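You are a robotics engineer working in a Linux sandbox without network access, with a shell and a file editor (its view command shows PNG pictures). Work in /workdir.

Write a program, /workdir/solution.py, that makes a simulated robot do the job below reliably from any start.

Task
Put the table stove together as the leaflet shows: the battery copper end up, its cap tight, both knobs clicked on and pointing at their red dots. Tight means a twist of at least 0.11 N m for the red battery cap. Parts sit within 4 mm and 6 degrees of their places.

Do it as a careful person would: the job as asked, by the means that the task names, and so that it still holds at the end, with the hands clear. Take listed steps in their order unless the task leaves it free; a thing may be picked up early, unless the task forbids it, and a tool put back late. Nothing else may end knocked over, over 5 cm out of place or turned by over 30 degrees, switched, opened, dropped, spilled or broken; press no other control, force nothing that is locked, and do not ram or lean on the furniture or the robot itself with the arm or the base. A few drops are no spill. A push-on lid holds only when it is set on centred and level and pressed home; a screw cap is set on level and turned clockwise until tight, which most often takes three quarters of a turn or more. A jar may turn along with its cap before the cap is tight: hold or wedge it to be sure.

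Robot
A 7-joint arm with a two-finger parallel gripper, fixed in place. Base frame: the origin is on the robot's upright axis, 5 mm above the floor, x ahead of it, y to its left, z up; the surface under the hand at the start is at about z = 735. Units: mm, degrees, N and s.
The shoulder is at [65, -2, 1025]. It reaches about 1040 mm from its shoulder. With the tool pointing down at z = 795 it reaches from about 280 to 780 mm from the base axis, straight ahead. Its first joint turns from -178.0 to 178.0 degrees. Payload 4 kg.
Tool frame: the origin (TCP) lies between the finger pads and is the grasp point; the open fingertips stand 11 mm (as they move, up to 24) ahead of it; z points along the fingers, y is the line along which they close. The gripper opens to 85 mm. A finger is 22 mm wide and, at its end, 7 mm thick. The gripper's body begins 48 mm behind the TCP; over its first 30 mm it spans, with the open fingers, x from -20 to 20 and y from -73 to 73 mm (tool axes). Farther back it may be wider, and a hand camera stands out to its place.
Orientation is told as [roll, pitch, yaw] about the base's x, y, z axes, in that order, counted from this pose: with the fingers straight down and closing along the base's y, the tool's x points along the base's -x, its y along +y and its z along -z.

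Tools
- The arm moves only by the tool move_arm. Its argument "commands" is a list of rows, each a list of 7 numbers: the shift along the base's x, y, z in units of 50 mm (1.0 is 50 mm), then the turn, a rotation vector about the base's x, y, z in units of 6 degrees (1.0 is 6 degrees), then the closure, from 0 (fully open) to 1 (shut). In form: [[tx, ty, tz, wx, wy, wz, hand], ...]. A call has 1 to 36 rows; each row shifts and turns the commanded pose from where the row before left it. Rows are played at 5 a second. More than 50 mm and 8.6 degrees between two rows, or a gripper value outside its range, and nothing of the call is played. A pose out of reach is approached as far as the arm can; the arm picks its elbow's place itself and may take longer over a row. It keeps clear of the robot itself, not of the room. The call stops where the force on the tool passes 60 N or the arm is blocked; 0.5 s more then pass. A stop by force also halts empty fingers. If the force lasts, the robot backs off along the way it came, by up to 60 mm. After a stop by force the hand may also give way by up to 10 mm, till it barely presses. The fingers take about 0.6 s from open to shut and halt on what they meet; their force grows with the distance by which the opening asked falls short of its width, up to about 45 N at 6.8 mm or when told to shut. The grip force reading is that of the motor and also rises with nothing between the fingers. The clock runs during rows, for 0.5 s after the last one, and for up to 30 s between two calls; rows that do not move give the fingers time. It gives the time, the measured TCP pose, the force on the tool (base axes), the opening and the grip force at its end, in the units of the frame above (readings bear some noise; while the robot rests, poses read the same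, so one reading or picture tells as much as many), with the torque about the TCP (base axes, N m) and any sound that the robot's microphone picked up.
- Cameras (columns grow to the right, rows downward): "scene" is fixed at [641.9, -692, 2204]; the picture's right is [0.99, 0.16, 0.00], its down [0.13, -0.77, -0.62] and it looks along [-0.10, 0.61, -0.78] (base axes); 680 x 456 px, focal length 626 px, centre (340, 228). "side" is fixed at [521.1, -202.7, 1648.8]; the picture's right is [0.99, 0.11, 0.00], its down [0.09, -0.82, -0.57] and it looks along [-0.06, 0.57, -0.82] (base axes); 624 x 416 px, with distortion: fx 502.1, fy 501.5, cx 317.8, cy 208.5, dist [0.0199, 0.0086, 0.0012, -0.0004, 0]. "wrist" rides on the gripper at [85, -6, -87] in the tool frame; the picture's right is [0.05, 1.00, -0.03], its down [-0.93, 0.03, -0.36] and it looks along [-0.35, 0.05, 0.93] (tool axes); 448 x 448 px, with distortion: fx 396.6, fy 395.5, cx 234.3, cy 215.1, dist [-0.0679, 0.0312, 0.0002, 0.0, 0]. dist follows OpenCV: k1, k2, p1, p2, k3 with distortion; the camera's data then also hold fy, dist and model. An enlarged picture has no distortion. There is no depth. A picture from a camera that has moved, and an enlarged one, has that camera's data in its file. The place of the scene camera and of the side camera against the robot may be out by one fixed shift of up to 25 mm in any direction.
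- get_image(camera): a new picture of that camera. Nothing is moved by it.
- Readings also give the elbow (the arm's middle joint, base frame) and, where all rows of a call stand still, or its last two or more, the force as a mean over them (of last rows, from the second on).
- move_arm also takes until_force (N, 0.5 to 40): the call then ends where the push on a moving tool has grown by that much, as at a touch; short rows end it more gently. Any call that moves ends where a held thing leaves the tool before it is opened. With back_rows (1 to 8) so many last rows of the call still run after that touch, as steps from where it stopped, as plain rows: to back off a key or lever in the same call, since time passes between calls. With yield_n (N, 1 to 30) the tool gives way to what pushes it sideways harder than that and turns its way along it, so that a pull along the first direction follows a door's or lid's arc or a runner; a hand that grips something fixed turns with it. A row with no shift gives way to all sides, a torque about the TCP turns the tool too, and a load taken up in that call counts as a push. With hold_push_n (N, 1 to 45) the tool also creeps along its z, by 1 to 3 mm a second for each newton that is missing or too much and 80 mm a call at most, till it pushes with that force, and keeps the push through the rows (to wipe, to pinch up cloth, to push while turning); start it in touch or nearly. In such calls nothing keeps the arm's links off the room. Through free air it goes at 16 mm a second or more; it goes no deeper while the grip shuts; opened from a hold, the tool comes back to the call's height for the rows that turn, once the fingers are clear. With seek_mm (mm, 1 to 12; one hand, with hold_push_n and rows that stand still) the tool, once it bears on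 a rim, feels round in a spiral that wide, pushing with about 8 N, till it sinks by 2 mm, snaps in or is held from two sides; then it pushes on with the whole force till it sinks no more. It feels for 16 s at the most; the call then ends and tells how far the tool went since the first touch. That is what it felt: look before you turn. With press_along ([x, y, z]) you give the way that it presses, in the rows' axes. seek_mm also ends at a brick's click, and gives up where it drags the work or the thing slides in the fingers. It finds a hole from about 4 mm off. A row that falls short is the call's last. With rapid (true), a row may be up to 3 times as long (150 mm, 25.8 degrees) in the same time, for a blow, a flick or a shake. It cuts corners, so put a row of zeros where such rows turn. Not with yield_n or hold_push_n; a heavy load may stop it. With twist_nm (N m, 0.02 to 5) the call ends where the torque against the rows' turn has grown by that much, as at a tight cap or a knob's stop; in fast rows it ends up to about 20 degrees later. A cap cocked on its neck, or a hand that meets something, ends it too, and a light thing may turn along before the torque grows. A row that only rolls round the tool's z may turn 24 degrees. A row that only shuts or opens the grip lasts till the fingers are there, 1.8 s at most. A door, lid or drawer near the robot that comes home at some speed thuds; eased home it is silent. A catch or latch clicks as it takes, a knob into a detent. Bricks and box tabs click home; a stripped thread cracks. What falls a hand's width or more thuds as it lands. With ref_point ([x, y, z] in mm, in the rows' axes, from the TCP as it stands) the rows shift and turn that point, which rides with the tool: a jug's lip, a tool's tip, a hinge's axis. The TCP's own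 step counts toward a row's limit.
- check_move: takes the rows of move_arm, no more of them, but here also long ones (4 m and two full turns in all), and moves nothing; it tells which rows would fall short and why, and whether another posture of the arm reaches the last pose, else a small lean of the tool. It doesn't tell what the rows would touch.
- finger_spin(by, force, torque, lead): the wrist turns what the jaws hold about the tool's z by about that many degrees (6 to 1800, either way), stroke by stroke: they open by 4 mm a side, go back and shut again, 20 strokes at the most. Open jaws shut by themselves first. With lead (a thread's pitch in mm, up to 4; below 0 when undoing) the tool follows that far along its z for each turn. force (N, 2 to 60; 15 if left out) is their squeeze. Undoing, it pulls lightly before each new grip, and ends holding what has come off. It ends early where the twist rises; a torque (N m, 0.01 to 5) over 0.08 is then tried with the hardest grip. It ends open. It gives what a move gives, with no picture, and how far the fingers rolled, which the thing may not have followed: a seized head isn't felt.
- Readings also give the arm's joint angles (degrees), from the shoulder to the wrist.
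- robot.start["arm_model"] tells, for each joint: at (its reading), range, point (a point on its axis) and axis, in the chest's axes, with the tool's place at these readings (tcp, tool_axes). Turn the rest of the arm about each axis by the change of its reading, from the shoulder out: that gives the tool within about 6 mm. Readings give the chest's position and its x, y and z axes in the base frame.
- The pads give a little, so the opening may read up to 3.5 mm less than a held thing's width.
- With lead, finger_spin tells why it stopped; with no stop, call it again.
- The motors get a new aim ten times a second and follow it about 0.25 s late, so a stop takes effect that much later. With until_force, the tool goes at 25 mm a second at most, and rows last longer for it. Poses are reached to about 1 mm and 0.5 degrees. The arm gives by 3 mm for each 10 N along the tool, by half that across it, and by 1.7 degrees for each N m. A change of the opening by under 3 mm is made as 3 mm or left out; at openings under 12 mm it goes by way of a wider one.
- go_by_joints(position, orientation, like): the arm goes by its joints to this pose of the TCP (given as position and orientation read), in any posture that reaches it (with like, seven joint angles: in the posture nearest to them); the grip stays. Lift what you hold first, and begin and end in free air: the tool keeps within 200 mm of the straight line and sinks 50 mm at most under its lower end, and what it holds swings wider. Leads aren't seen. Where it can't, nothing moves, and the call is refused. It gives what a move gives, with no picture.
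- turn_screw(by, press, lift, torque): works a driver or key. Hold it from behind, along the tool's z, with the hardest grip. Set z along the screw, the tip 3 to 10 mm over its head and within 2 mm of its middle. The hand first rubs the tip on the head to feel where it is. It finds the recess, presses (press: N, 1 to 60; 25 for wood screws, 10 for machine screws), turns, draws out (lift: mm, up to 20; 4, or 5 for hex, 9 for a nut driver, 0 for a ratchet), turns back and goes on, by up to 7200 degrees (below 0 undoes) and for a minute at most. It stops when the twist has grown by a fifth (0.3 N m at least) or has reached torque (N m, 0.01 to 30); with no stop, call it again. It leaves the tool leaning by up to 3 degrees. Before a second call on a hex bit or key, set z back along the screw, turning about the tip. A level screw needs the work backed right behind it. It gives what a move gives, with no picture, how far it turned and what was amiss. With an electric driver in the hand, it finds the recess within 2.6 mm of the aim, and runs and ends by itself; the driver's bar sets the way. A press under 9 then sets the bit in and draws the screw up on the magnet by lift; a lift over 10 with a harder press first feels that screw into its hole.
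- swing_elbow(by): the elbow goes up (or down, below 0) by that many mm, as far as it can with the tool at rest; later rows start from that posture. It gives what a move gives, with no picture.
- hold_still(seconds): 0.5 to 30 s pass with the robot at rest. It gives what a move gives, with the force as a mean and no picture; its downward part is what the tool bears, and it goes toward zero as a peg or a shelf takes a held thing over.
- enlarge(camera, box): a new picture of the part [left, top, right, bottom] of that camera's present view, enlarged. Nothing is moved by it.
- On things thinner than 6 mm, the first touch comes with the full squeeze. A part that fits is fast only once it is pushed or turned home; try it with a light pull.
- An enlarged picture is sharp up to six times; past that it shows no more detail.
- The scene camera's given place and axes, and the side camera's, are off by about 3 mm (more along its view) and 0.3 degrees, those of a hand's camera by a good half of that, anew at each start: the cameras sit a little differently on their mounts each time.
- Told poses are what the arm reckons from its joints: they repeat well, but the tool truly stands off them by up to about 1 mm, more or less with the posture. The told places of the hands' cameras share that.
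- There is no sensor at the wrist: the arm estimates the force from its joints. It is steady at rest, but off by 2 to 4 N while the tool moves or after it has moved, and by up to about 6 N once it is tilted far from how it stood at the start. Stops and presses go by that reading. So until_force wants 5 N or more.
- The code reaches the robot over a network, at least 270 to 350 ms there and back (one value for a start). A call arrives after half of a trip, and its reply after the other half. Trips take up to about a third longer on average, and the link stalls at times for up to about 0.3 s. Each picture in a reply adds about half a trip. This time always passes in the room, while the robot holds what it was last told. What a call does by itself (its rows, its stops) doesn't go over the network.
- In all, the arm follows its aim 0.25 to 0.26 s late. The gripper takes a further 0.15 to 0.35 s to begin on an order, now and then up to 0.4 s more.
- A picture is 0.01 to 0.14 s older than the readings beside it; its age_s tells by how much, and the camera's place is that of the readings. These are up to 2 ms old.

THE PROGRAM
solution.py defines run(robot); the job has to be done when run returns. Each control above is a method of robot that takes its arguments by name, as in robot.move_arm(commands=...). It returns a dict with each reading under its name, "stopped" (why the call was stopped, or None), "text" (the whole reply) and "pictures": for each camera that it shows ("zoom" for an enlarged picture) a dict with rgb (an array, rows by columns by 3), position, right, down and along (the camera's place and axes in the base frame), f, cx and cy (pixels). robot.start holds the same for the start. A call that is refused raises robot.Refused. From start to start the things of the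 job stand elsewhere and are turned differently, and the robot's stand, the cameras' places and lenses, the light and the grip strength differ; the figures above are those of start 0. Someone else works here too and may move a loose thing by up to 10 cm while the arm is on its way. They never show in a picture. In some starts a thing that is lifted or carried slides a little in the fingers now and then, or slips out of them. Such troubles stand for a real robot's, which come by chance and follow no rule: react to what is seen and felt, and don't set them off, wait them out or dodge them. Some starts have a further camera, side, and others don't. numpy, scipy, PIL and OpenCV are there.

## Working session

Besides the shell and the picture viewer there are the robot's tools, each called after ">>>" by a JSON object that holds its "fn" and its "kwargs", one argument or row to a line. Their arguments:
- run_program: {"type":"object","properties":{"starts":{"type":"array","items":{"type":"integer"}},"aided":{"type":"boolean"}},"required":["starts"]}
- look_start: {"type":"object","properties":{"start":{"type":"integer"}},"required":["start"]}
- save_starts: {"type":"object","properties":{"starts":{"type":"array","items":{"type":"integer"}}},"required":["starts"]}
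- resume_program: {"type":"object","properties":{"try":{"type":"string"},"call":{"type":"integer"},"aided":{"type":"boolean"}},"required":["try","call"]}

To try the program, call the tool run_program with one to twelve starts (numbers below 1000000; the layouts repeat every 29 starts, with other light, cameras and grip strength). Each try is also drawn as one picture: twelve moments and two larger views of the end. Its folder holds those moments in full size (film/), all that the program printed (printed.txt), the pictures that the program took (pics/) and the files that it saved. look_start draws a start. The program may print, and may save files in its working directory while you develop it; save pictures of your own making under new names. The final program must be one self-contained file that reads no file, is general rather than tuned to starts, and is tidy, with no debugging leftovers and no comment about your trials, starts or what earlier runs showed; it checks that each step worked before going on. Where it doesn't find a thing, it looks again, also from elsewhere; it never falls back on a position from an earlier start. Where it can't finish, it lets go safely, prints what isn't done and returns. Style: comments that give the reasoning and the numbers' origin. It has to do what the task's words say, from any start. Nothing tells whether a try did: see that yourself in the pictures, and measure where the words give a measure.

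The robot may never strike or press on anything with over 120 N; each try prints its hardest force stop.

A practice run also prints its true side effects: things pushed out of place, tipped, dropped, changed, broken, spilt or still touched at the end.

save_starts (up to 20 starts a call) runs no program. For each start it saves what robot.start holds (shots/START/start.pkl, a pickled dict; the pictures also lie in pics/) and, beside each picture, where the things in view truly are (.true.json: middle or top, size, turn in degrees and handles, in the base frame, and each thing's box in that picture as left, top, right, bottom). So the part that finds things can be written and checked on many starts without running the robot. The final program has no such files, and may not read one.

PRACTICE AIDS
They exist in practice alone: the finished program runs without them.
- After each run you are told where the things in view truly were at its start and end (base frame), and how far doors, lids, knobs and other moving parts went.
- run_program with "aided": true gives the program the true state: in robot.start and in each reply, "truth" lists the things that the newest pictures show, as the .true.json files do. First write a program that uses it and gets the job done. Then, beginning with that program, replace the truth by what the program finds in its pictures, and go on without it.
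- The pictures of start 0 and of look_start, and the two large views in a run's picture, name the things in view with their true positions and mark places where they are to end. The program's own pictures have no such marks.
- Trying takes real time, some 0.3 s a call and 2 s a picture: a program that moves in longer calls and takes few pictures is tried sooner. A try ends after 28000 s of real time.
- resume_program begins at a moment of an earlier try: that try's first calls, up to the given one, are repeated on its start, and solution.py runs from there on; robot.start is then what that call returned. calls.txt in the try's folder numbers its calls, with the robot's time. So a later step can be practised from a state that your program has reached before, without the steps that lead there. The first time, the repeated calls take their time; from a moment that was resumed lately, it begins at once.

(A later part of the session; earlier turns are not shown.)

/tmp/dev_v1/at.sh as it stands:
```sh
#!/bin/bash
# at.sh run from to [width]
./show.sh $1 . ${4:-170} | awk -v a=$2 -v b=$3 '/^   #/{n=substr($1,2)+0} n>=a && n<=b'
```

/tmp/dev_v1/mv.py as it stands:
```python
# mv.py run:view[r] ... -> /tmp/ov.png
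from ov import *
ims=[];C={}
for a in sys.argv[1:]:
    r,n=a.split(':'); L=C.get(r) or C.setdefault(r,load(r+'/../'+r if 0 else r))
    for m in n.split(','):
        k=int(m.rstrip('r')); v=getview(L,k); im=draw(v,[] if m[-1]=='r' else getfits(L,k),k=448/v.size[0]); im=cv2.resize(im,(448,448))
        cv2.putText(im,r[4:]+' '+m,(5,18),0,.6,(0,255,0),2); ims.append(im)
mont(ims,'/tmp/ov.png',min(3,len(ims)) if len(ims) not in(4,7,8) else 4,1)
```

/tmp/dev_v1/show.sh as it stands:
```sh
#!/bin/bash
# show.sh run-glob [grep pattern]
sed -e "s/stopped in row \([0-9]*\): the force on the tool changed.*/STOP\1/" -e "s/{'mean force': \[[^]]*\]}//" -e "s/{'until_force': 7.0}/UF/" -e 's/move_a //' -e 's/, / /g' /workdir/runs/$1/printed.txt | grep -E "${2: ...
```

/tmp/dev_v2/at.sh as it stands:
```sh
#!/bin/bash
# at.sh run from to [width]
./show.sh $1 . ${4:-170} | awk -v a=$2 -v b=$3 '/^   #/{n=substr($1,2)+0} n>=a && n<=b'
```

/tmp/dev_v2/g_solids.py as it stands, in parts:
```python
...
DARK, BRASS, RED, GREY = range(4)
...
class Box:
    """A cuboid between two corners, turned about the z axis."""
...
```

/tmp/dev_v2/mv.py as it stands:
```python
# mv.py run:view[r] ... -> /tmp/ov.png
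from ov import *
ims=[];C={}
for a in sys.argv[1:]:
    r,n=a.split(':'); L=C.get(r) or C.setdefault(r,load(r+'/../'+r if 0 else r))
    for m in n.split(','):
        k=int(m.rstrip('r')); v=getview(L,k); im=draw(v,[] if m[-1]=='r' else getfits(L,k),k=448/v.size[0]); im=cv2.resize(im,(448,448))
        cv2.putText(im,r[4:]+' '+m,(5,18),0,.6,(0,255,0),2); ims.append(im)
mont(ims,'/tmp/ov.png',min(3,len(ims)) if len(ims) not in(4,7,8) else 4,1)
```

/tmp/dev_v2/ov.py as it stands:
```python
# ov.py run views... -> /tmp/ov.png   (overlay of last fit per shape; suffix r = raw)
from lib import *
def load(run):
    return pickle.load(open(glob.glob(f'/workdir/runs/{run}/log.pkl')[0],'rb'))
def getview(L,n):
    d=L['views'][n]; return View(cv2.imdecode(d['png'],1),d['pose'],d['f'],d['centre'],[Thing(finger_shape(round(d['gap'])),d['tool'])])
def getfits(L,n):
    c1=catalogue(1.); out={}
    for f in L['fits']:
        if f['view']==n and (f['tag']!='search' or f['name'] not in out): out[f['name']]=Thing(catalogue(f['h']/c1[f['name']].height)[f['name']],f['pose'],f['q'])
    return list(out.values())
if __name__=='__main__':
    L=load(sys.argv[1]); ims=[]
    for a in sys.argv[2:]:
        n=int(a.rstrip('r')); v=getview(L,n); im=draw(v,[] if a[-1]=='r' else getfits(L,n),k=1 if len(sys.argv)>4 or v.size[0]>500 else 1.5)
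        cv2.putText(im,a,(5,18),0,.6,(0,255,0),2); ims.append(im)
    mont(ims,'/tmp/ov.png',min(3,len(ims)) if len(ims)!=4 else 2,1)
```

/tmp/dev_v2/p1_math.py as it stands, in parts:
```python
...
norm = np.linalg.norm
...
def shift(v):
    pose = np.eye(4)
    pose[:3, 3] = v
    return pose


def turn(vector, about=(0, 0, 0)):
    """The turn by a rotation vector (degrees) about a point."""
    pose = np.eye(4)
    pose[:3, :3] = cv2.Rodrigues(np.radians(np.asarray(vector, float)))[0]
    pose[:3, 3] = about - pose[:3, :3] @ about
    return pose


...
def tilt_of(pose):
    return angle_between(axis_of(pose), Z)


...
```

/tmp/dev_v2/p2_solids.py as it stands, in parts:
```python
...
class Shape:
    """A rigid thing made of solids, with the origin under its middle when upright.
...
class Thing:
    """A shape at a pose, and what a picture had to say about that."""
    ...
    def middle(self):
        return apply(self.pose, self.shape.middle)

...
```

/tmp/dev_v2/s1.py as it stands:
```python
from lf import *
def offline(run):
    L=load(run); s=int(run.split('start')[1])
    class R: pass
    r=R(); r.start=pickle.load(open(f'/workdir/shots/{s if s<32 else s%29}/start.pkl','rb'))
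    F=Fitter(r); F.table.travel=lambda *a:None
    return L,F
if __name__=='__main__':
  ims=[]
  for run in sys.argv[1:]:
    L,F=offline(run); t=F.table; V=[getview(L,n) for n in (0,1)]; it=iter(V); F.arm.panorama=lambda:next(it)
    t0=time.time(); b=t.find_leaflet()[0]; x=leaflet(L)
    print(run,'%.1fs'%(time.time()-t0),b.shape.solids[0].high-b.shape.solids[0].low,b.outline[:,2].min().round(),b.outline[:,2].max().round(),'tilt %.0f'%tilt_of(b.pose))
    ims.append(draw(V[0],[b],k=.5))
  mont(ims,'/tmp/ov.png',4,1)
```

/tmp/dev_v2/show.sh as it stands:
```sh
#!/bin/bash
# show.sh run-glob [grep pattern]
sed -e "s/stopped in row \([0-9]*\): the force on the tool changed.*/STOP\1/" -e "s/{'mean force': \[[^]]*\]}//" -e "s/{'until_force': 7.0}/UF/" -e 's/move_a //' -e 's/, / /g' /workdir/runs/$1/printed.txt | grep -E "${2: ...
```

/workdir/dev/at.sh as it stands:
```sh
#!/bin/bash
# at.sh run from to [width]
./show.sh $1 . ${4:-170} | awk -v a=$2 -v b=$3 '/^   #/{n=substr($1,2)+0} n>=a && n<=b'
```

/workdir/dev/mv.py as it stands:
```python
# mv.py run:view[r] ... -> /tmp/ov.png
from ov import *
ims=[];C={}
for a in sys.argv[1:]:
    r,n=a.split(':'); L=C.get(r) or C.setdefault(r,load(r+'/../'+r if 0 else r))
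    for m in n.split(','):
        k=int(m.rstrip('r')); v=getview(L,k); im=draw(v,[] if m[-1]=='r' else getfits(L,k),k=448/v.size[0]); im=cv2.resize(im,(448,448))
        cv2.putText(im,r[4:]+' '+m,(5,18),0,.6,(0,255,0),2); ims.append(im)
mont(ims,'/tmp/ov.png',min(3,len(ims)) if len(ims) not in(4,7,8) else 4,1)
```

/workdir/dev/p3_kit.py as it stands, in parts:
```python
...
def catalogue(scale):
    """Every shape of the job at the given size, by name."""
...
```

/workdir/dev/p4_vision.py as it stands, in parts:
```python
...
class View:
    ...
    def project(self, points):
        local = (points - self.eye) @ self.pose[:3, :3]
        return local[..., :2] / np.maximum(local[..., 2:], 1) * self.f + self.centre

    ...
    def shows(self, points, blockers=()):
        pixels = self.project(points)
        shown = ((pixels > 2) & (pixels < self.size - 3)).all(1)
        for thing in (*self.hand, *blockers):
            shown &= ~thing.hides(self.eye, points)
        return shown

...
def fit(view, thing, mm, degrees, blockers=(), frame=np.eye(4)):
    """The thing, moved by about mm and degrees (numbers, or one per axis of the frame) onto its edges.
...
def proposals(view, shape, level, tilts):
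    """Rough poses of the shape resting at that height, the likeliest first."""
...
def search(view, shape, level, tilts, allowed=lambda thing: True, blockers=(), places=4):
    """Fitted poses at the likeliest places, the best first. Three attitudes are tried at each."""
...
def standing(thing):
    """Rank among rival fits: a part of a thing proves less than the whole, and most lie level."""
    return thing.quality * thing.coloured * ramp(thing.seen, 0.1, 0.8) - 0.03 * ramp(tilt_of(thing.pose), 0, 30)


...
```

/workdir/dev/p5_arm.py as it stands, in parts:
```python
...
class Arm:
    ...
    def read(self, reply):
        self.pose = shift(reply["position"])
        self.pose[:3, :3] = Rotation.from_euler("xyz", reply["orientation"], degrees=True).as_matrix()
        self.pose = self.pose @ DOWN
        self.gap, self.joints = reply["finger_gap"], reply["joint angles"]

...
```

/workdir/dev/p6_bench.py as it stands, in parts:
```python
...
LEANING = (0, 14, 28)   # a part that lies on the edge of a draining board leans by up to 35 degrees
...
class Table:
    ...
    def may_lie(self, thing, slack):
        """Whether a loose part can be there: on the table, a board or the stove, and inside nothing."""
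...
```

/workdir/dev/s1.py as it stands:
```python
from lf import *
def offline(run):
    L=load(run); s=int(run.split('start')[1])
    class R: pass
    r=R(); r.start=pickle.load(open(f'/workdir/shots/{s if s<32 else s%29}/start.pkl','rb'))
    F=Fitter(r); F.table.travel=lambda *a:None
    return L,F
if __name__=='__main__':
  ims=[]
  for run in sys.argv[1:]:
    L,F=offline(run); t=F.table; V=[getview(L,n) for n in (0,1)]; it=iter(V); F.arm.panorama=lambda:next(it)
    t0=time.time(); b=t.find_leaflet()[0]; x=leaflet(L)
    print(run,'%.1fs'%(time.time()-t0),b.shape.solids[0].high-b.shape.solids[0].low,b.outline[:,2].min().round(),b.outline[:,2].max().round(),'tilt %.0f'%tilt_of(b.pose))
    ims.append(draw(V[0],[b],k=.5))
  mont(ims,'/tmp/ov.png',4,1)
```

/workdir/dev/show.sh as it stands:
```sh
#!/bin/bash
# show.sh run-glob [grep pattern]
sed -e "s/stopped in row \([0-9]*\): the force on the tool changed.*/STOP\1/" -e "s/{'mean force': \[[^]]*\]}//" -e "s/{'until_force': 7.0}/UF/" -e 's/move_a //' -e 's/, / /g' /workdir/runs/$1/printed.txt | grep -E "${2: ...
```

View /tmp/ov.png

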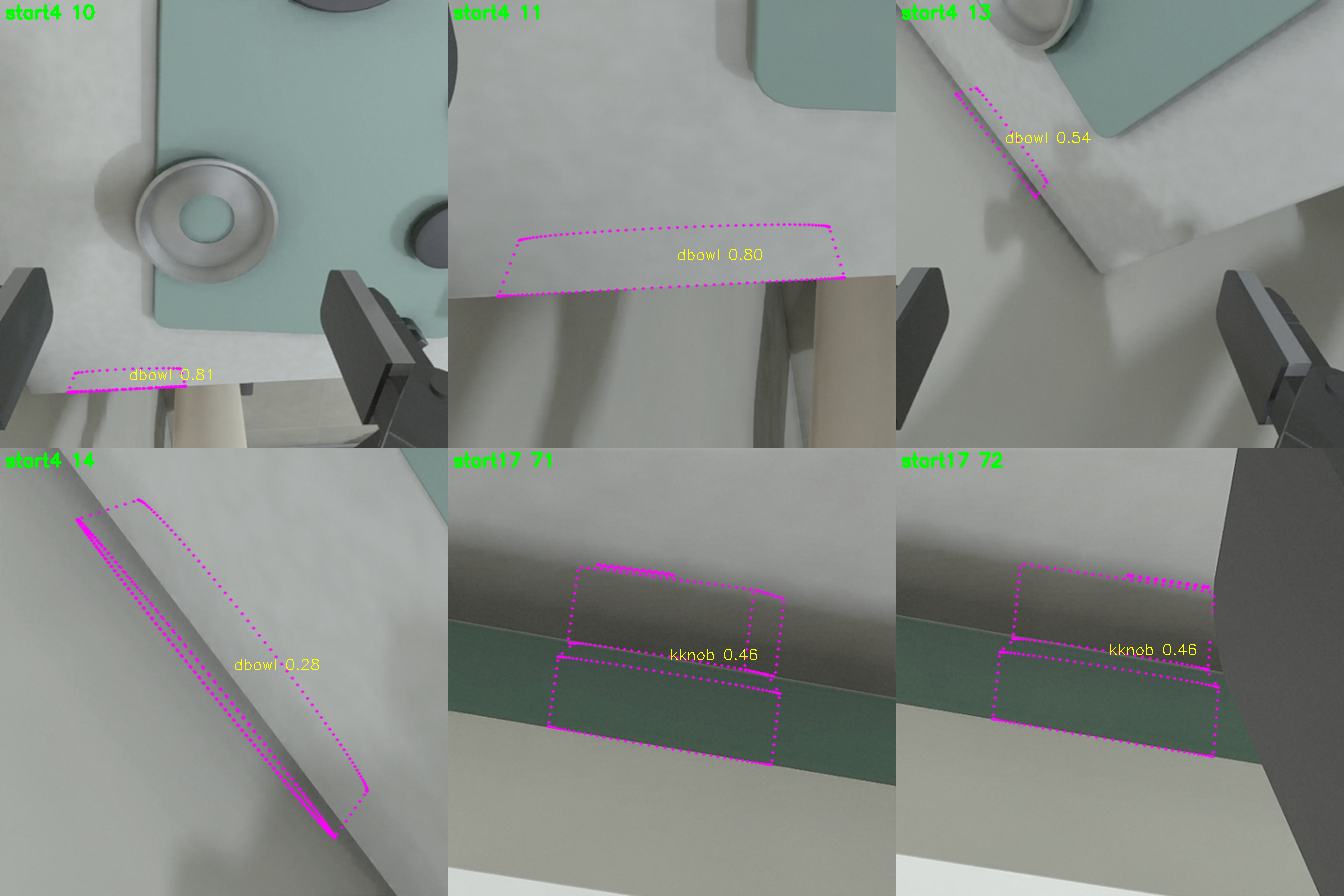

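```bash
cd /workdir/dev && f() { echo "=== $1"; ./at.sh $1 $2 $3 150 | grep -v 'q0\.[0-2]' | sed -e 's/ T\[[^]]*\]//; s/ j\[[^]]*\]//; s/ F\[[^]]*\]//' ; }; grep "parts [0-9]" ../runs/017_start13/printed.txt ../runs/017_start17/printed.txt | cut -c1-900 | sed -e 's/\.0//g; s/burner //g; s/flame //g' | tr -d "',"; f 017_start13 79 87;  f 017_start13 296 306; f 017_start17 296 306
```

```text
../runs/017_start13/printed.txt:  14 parts 14.3s [(large lid [385 398 763] 0.99 5) (small lid [629 85 765] 0.99 2) (small ring [604 9 758] 0.95 4) (drip bowl [766 -110 763] 0.78 1) (drip bowl [180 461 762] 0.73 0) (small head [772 130 761] 0.73 1) (large ring [304 375 751] 0.92 12) (battery [626 -86 775] 0.67 13) (knob [638 -141 771] 0.64 4) (pot stand [890 53 780] 0.64 7) (large head [509 587 756] 0.61 2) (knob [531 -56 759] 0.64 30) (pot stand [341 578 782] 0.56 0) (battery cap [273 325 761] 0.67 1)]
../runs/017_start13/printed.txt:  12 parts 93.6s [(large lid [385 398 763] 1 5) (small lid [630 85 764] 0.99 4) (small ring [604 10 756] 0.94 2) (large ring [303 377 756] 0.91 11) (small head [773 130 761] 0.72 1) (pot stand [891 53 779] 0.67 7) (battery [628 -85 767] 0.72 0) (knob [638 -141 770] 0.59 1) (battery cap [274 326 761] 0.69 0) (pot stand [341 578 782] 0.54 0) (large head [511 588 756] 0.64 6) (knob [535 -52 755] 0.65 174)]
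../runs/017_start17/printed.txt:  14 parts 89.8s [(small lid [630 254 754] 1 7) (small ring [543 121 740] 0.93 6) (large ring [227 522 743] 0.91 2) (large lid [377 656 750] 0.9 2) (drip bowl [619 54 746] 0.92 1) (small head [566 260 744] 0.84 4) (large head [284 586 745] 0.81 5) (pot stand [731 206 768] 0.74 0) (drip bowl [48 573 745] 0.72 1) (pot stand [303 751 766] 0.71 1) (knob [460 61 751] 0.64 0) (battery cap [562 -30 741] 0.64 8) (knob [132 380 742] 0.7 128) (battery [2 503 733] 0.51 96)]
../runs/017_start17/printed.txt:  2 parts 0.3s [(battery [545 23 751] 0.68 0) (battery cap [563 -29 745] 0.65 10)]
=== 017_start13
   #79 132.2 n10  p[587.9 344.7 964.1] o[0.0 0.2 -120.0] g85.2/0.0  
   #80 133.2 n1  p[587.9 344.7 964.1] o[0.0 0.2 -120.0] g85.2/0.0  
  v23 search large burner head q0.53 s1.00 c1.0 at[532.5  69.5 769. ] tilt 51.7  err[  23.5 -520.5   11. ] truetilt 0
  v23 search large burner head q0.38 s1.00 c1.0 at[412.5  93.8 773. ] tilt 33.9  err[ -96.5 -496.2   15. ] truetilt 0
  v23 search large burner head q0.30 s1.00 c1.0 at[488.6 239.9 834.7] tilt 41.0  err[ -20.4 -350.1   76.7] truetilt 0
  v23 search large burner head q0.41 s1.00 c1.0 at[614.7 298.8 834.7] tilt 171.5  err[ 105.7 -291.2   76.7] truetilt 0
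  v24 inspect large burner head q0.35 s1.00 c1.0 at[534.3  71.1 768.4] tilt 51.1 d[ 1.8  1.7 -0.6] [-0.1 -0.7 -0.6] err[  25.3 -518.9   10.4] truetilt
  v26 inspect large burner head q0.30 s1.00 c1.0 at[413.4  94.5 773.5] tilt 35.0 d[0.9 0.6 0.5] [ 1.  -0.6  0.2] err[ -95.6 -495.5   15.5] truetilt 0
  v26 search large burner head q0.30 s1.00 c1.0 at[402.2 100.3 770.2] tilt 34.9  err[-106.8 -489.7   12.2] truetilt 0
  v27 inspect large burner head q0.40 s0.92 c1.0 at[727.  207.7 767. ] tilt 50.4 d[-0.2  0.8  0.5] [0.5 0.4 0.1] err[ 218.  -382.3    9. ] truetilt 0
   #86 139.8 n7  p[475.0 247.9 964.7] o[0.0 0.2 -120.0] g85.2/0.1  
   #87 140.8 n1  p[475.2 248.1 964.5] o[0.0 0.2 -120.0] g85.2/0.0  
  v28 search large burner head q0.59 s1.00 c1.0 at[580.1  91.7 763.7] tilt 51.3  err[  71.1 -498.3    5.7] truetilt 0
  v28 search large burner head q0.31 s0.77 c0.8 at[601.9  22.1 770.5] tilt 15.9  err[  92.9 -567.9   12.5] truetilt 0
  v28 search large burner head q0.34 s0.77 c0.7 at[602.6  16.7 770.9] tilt 164.0  err[  93.6 -573.3   12.9] truetilt 0
  v28 search large burner head q0.39 s1.00 c1.0 at[499.7 194.2 823.5] tilt 166.0  err[  -9.3 -395.8   65.5] truetilt 0
  v28 search large burner head q0.39 s1.00 c1.0 at[502.5 208.2 841.8] tilt 166.5  err[  -6.5 -381.8   83.8] truetilt 0
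  v29 inspect large burner head q0.52 s1.00 c1.0 at[580.4  88.5 758.3] tilt 52.2 d[ 0.2 -3.2 -5.4] [ 0.9  0.4 -0.3] err[  71.4 -501.5    0.3] truetilt
  v30 inspect large burner head q0.30 s1.00 c1.0 at[501.3 207.1 838.2] tilt 163.5 d[-1.2 -1.1 -3.6] [-6.9  1.1 -1.5] err[  -7.7 -382.9   80.2] truetil
  v30 search large burner head q0.30 s1.00 c1.0 at[501.3 206.8 837.8] tilt 163.4  err[  -7.7 -383.2   79.8] truetilt 0
large burner head: the large burner head wasn't found
=== 017_start13
   #296 523.7 n7 {'hold_push_n': 45 'press_along': [0 0 -1]} p[505.3 349.2 847.7] o[0.6 0.1 -49.3] g11.7/44.9 
   #297 526.1 n1  p[505.4 349.2 847.7] o[0.3 0.1 -49.3] g23.7/0.0  
   #298 527.3 n2  p[505.2 349.9 862.1] o[0.3 0.1 -49.3] g23.7/0.1  
   #299 528.6 n2  p[505.9 348.1 893.0] o[0.3 0.1 -49.3] g23.7/0.0  
  v96 see_seated knob q0.78 s1.00 c1.0 at[505.7 349.2 821.7] tilt 0.1 d[ 0.1  0.  -0.2] [-0.1  0.   0.2] err[-0.3 -0.8 -0.3] truetilt 0
> do knob #300
   #301 531.1 n6  p[549.9 330.4 963.7] o[0.2 0.0 -59.9] g23.7/0.0  
   #302 533.0 n1  p[549.8 330.4 963.7] o[0.2 0.0 -59.9] g85.2/0.0  
  v97 search knob q0.44 s1.00 c1.0 at[690.7 228.1 767.7] tilt 56.7  err[ 184.7 -121.9  -54.3] truetilt 0
  v97 search knob q0.36 s1.00 c1.0 at[548.2  83.8 772.6] tilt 35.6  err[ 13.2 135.8   4.6] truetilt 34
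  v97 search knob q0.51 s1.00 c0.7 at[699.8 215.  770. ] tilt 122.3  err[ 193.8 -135.   -52. ] truetilt 0
  v97 search knob q0.44 s0.68 c0.9 at[529.9 101.9 771.4] tilt 114.1  err[ -5.1 153.9   3.4] truetilt 34
  v97 search knob q0.31 s1.00 c1.0 at[620.4 324.6 820.7] tilt 7.4  err[114.4 -25.4  -1.3] truetilt 0
  v97 search knob q0.32 s1.00 c1.0 at[513.3 243.6 826.6] tilt 49.8  err[   7.3 -106.4    4.6] truetilt 0
  v97 search knob q0.41 s1.00 c1.0 at[550.6 322.2 832.3] tilt 120.7  err[ 44.6 -27.8  10.3] truetilt 0
  v97 search knob q0.37 s0.81 c1.0 at[465.6 251.7 832.6] tilt 120.3  err[-40.4 -98.3  10.6] truetilt 0
  v97 search knob q0.31 s0.93 c1.0 at[482.  255.9 860. ] tilt 41.4  err[-24.  -94.1  38. ] truetilt 0
  v97 search knob q0.40 s0.99 c1.0 at[486.4 268.3 869.5] tilt 126.8  err[-19.6 -81.7  47.5] truetilt 0
  v98 inspect knob q0.34 s1.00 c1.0 at[686.8 233.  774. ] tilt 58.6 d[-4.   4.9  6.3] [ 1.8 -1.1 -0.5] err[ 180.8 -117.   -48. ] truetilt 0
  v98 search knob q0.48 s1.00 c1.0 at[708.5 228.9 770.3] tilt 122.2  err[ 202.5 -121.1  -51.7] truetilt 0
> plan  #304
knob: the hand can't get at the knob
   #305 551.1 n7  p[685.5 262.9 926.1] o[0.1 0.0 -75.1] g85.2/0.1  
   #306 552.1 n1  p[685.4 263.0 926.1] o[0.1 0.0 -75.1] g85.2/0.0  
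  v99 search knob q0.42 s1.00 c1.0 at[738.3 198.5 766.9] tilt 124.7  err[ 232.3 -151.5  -55.1] truetilt 0
  v99 search knob q0.46 s1.00 c0.9 at[703.3 170.7 765.1] tilt 124.6  err[ 197.3 -179.3  -56.9] truetilt 0
  v99 search knob q0.36 s1.00 c1.0 at[635.8 268.6 861.8] tilt 117.9  err[129.8 -81.4  39.8] truetilt 0
  v99 search knob q0.32 s1.00 c1.0 at[654.2 293.3 850.7] tilt 129.2  err[148.2 -56.7  28.7] truetilt 0
  v101 search knob q0.38 s0.93 c0.9 at[717.1 181.8 765.5] tilt 120.7  err[ 211.1 -168.2  -56.5] truetilt 0
=== 017_start17
   #296 586.4 n2  p[285.8 371.5 856.3] o[0.4 0.5 -45.8] g23.2/0.1  
   #297 587.7 n2  p[285.5 372.1 872.5] o[0.4 0.5 -45.8] g23.2/0.0  
  v91 see_seated knob q0.83 s1.00 c1.0 at[285.  372.8 802.6] tilt 0.3 d[0.2 0.1 0.1] [-0.2 -0.3  0. ] err[ 1.  -0.2  0.6] truetilt 0
> do battery #298
   #299 591.6 n12  p[1.7 554.3 889.9] o[-0.5 -0.2 -105.3] g23.2/0.1  
   #300 593.6 n1  p[2.1 554.3 890.2] o[-0.2 0.0 -105.3] g85.1/0.0  
  v92 search battery q0.46 s1.00 c0.4 at[-27.6 482.9 761.7] tilt 26.6  err[-573.6  454.9   -3.3] truetilt 0
   #302 599.0 n16  p[470.7 423.0 948.1] o[0.2 0.1 -164.8] g85.1/0.0  
   #303 600.1 n1  p[470.7 423.0 948.3] o[0.2 0.1 -164.8] g85.1/0.1  
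  v93 search battery q0.41 s1.00 c0.4 at[490.3 395.  832.3] tilt 21.4  err[-55.7 367.   67.3] truetilt 0
  v93 search battery q0.57 s1.00 c0.1 at[417.8 413.9 815.6] tilt 29.7  err[-128.2  385.9   50.6] truetilt 0
  v93 search battery q0.40 s1.00 c0.8 at[425.4 427.1 795.2] tilt 85.2  err[-120.6  399.1   30.2] truetilt 0
  v93 search battery q0.45 s1.00 c0.4 at[339.9 441.  790.4] tilt 86.6  err[-206.1  413.    25.4] truetilt 0
  v93 search battery q0.59 s1.00 c0.3 at[433.6 415.2 843.4] tilt 29.7  err[-112.4  387.2   78.4] truetilt 0
  v93 search battery q0.38 s1.00 c0.4 at[494.7 392.5 844.5] tilt 16.5  err[-51.3 364.5  79.5] truetilt 0
  v93 search battery q0.43 s1.00 c0.7 at[345.5 334.5 823.7] tilt 96.2  err[-200.5  306.5   58.7] truetilt 0
   #305 603.9 n7  p[363.5 319.6 946.8] o[0.2 0.1 -164.8] g85.1/0.1  
   #306 605.0 n1  p[363.6 319.7 946.7] o[0.2 0.1 -164.8] g85.1/0.0  
  v94 search battery q0.40 s1.00 c0.8 at[127.7 359.4 739.9] tilt 103.4  err[-418.3  331.4  -25.1] truetilt 0
  v94 search battery q0.49 s1.00 c0.4 at[356.1 291.3 813.1] tilt 25.6  err[-189.9  263.3   48.1] truetilt 0
  v94 search battery q0.54 s1.00 c0.3 at[431.1 340.5 809.5] tilt 11.7  err[-114.9  312.5   44.5] truetilt 0
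  v94 search battery q0.51 s0.83 c1.0 at[337.6 443.9 797.2] tilt 77.2  err[-208.4  415.9   32.2] truetilt 0
  v94 search battery q0.42 s1.00 c0.9 at[270.7 378.6 796.6] tilt 82.3  err[-275.3  350.6   31.6] truetilt 0
  v94 search battery q0.62 s1.00 c0.4 at[329.5 314.2 839.9] tilt 29.2  err[-216.5  286.2   74.9] truetilt 0
  v94 search battery q0.44 s1.00 c0.2 at[366.3 299.1 839.9] tilt 24.5  err[-179.7  271.1   74.9] truetilt 0
  v94 search battery q0.35 s1.00 c0.8 at[340.9 326.8 826.8] tilt 78.2  err[-205.1  298.8   61.8] truetilt 0
  v94 search battery q0.34 s1.00 c0.7 at[380.9 281.9 828.3] tilt 76.4  err[-165.1  253.9   63.3] truetilt 0
  v95 inspect battery q0.58 s0.71 c1.0 at[333.1 448.4 789.8] tilt 62.3 d[-4.5  4.5 -7.4] [11.1  9.9  0.4] err[-212.9  420.4   24.8] truetilt 0
  v95 search battery q0.30 s0.97 c0.2 at[326.5 436.8 792.1] tilt 86.6  err[-219.5  408.8   27.1] truetilt 0
  v96 inspect battery q0.37 s1.00 c0.8 at[271.3 378.6 797.5] tilt 77.3 d[0.6 0.  0.9] [ 3.3  3.9 -3.4] err[-274.7  350.6   32.5] truetilt 0
  v97 inspect battery q0.43 s1.00 c0.8 at[124.4 360.7 737.4] tilt 106.1 d[-3.3  1.3 -2.5] [-2.2 -1.7  2.4] err[-421.6  332.7  -27.6] truetilt 0
battery: the battery wasn't found
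```

```bash
cd /workdir/dev && f() { echo "=== $1"; ./at.sh $1 $2 $3 180 | sed -e 's/ T\[[^]]*\]//; s/ j\[[^]]*\]//' ; }; f 017_start13 75 78;  f 017_start13 292 296;  python3 mv.py 017_start13:21,22,98 017_start17:1r
```

```text
=== 017_start13
   #76 125.9 n16  p[479.5 595.6 914.5] o[5.7 13.7 -104.3] F[-0.6 -0.8 -0.8] g15.9/0.1  
   #77 127.9 n1  p[479.7 595.5 914.7] o[5.7 13.8 -104.3] F[-0.6 -0.8 -0.9] g85.2/0.0  
  v22 search large burner head q0.18 s1.00 c1.0 at[453.7 595.5 776.9] tilt 21.0  err[-55.3   5.5  18.9] truetilt 0
  v22 search large burner head q0.17 s1.00 c1.0 at[501.9 614.4 785.7] tilt 34.1  err[-7.1 24.4 27.7] truetilt 0
  v22 search large burner head q0.26 s1.00 c1.0 at[452.6 593.2 758.1] tilt 172.2  err[-56.4   3.2   0.1] truetilt 0
  v22 search large burner head q0.21 s1.00 c1.0 at[472.5 501.2 764.5] tilt 165.6  err[-36.5 -88.8   6.5] truetilt 0
=== 017_start13
   #292 513.9 n2 {'until_force': 14.0} p[505.7 348.9 864.0] o[0.1 0.4 -49.4] F[0.5 -0.1 -1.0] g11.7/44.3  
   #293 517.1 n12 UF p[505.5 349.2 849.0] o[0.1 0.3 -49.4] F[-0.4 0.1 -0.6] g11.7/44.7 STOP12
   #294 519.3 n7 {'hold_push_n': 20 'press_along': [0 0 -1]} p[505.7 349.2 848.7] o[0.1 0.2 -49.4] F[-5.5 -4.3 19.3] g11.7/45.5  
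   #295 521.5 n7 {'hold_push_n': 32 'press_along': [0 0 -1]} p[505.8 349.2 848.6] o[0.3 0.2 -49.4] F[-9.3 -7.5 32.1] g11.7/44.8  
   #296 523.7 n7 {'hold_push_n': 45 'press_along': [0 0 -1]} p[505.3 349.2 847.7] o[0.6 0.1 -49.3] F[-13.0 -10.0 43.8] g11.7/44.9  {'heard': 'sna
```

View /tmp/ov.png

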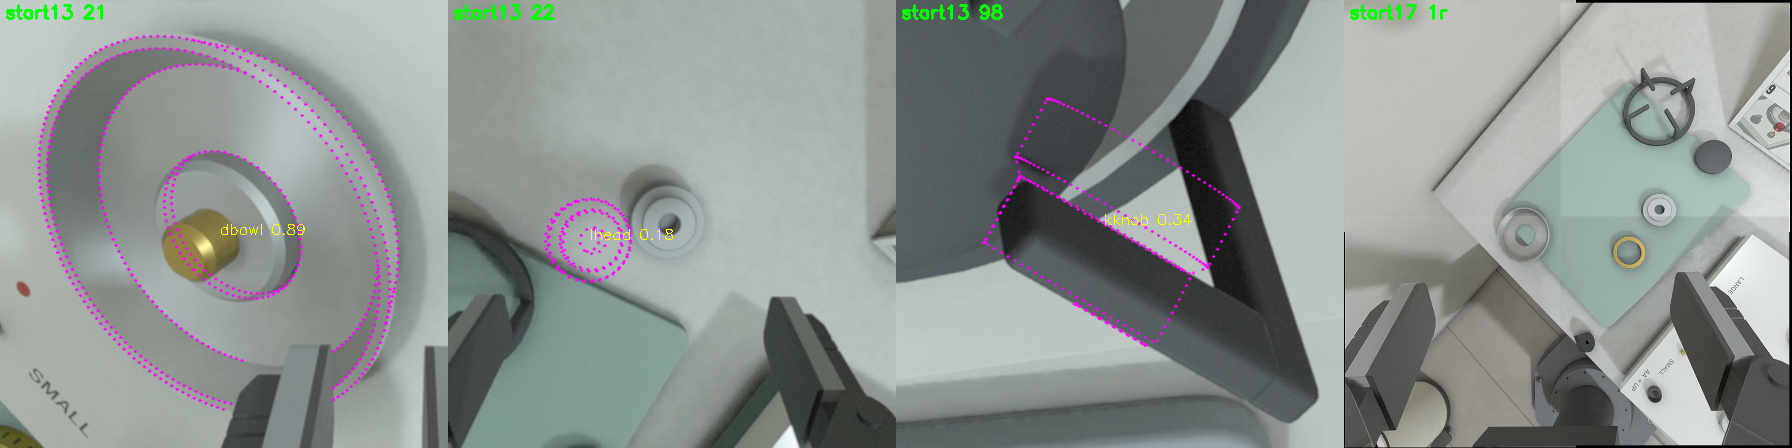

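```bash
cd /workdir/dev && export OMP_NUM_THREADS=1 OPENBLAS_NUM_THREADS=1 && cat lf.py | head -12; cat > off.py <<'EOF'
from s1 import *
import re
def setup(run):
    L,F=offline(run); t=F.table
    m=re.findall(r'stove \[([^\]]*)\] (\S+) scale ([\d.]+) level ([\d.]+)',open(f'/workdir/runs/{run}/printed.txt').read())[0]
    t.scale=float(m[2]); t.kit=catalogue(t.scale); t.level=float(m[3]); t.stove=shift(list(map(float,m[0].split())))@turn(Z*float(m[1]))
    if L.get('leaflet'): p,lo,hi=L['leaflet']; t.leaflet=Thing(Shape('leaflet',[Box(GREY,lo,hi)],360),p)
    return L,F,t
EOF
python3 - <<'EOF'
from off import *
L,F,t=setup('017_start13'); v=getview(L,22); sh=t.kit['large burner head']
P=proposals(v,sh,t.level+5,LEANING)
for p in P[:4]: print(p.middle,p.quality,tilt_of(p.pose),t.may_lie(p,12)); f=fit(v,p,(4,4,7),10); print('   ',f.middle,f.quality,tilt_of(f.pose),f.foot-t.level,t.may_lie(f,12))
L,F,t=setup('017_start17'); sh=t.kit['battery']; ims=[]
for n in range(1,5):
    v=getview(L,n); u=v.project(np.array([546,28,765.])); print(n,u)
    if v.shows(np.array([[546,28,765.]]))[0] or 0<u[0]<880:
        R=search(v,sh,t.level+5,[0],lambda thing: thing.foot < t.level + 30 and t.may_lie(thing, 18))
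        print([(r.middle.round(),round(standing(r),2)) for r in R])
        P=[p for p in proposals(v,sh,t.level+5,[0]) if norm(p.middle[:2]-[546,28])<20]
        for p in P[:2]: f=fit(v,p,(4,4,7),10); print(p.middle,p.quality,f.middle,f.quality,f.seen,f.coloured,f.foot-t.level)
EOF
```

```text
from ov import *
def leaflet(L):
    for d in L['views']:
        for x in d['truth']:
            if 'leaflet' in x['name']: return x
def board(x,lean=22):
    w,d,h=x['size']; sl=h/np.cos(np.radians(lean))
    return Thing(Shape('leaf',[Box(GREY,(-w/2,0,0),(w/2,3,sl))],360),shift([*x['centre'][:2],x['foot_top_z'][0]])@turn(x['yaw']*Z)@shift(-d/2*Y)@turn(-lean*X))
def poses(L):
    for n,c,a,p0,p1,gap in L['calls']:
        if c=='move_arm':
            p=p0
[507.96 589.31 768.66] 0.8304099821746881 14.0 True
    [509.42 586.57 749.3 ] 0.6778458278968045 8.013014239456897 -11.753842056797225 True
[506.58 589.7  768.66] 0.8197241433947317 14.0 True
    [509.41 586.48 749.07] 0.6837244579560511 9.375245899432555 -12.584473649560437 False
[510.03 591.74 768.66] 0.8003424836601307 14.0 True
    [509.45 586.47 749.07] 0.6796481054230193 9.30994458144075 -12.562299153589606 False
[507.57 590.71 774.06] 0.7992869875222817 27.999999999999996 True
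    [509.45 586.33 750.38] 0.6473968206437842 21.915375033630124 -16.468840646738045 False
1 [1135.7  1187.08]
2 [918.16 791.7 ]
3 [666.38 593.62]
[(array([520., 119., 762.]), np.float64(0.03)), (array([563., 263., 782.]), np.float64(-0.0))]
4 [397.69 550.85]
[(array([544.,  24., 753.]), np.float64(0.35)), (array([546., 124., 759.]), np.float64(0.18)), (array([687., 220., 751.]), np.float64(0.11))]
[544.38  25.26 760.06] 0.5005623932372651 [544.25  24.35 753.08] 0.4452208698505856 1.0 0.7940974831581116 -1.9973526524046292
```

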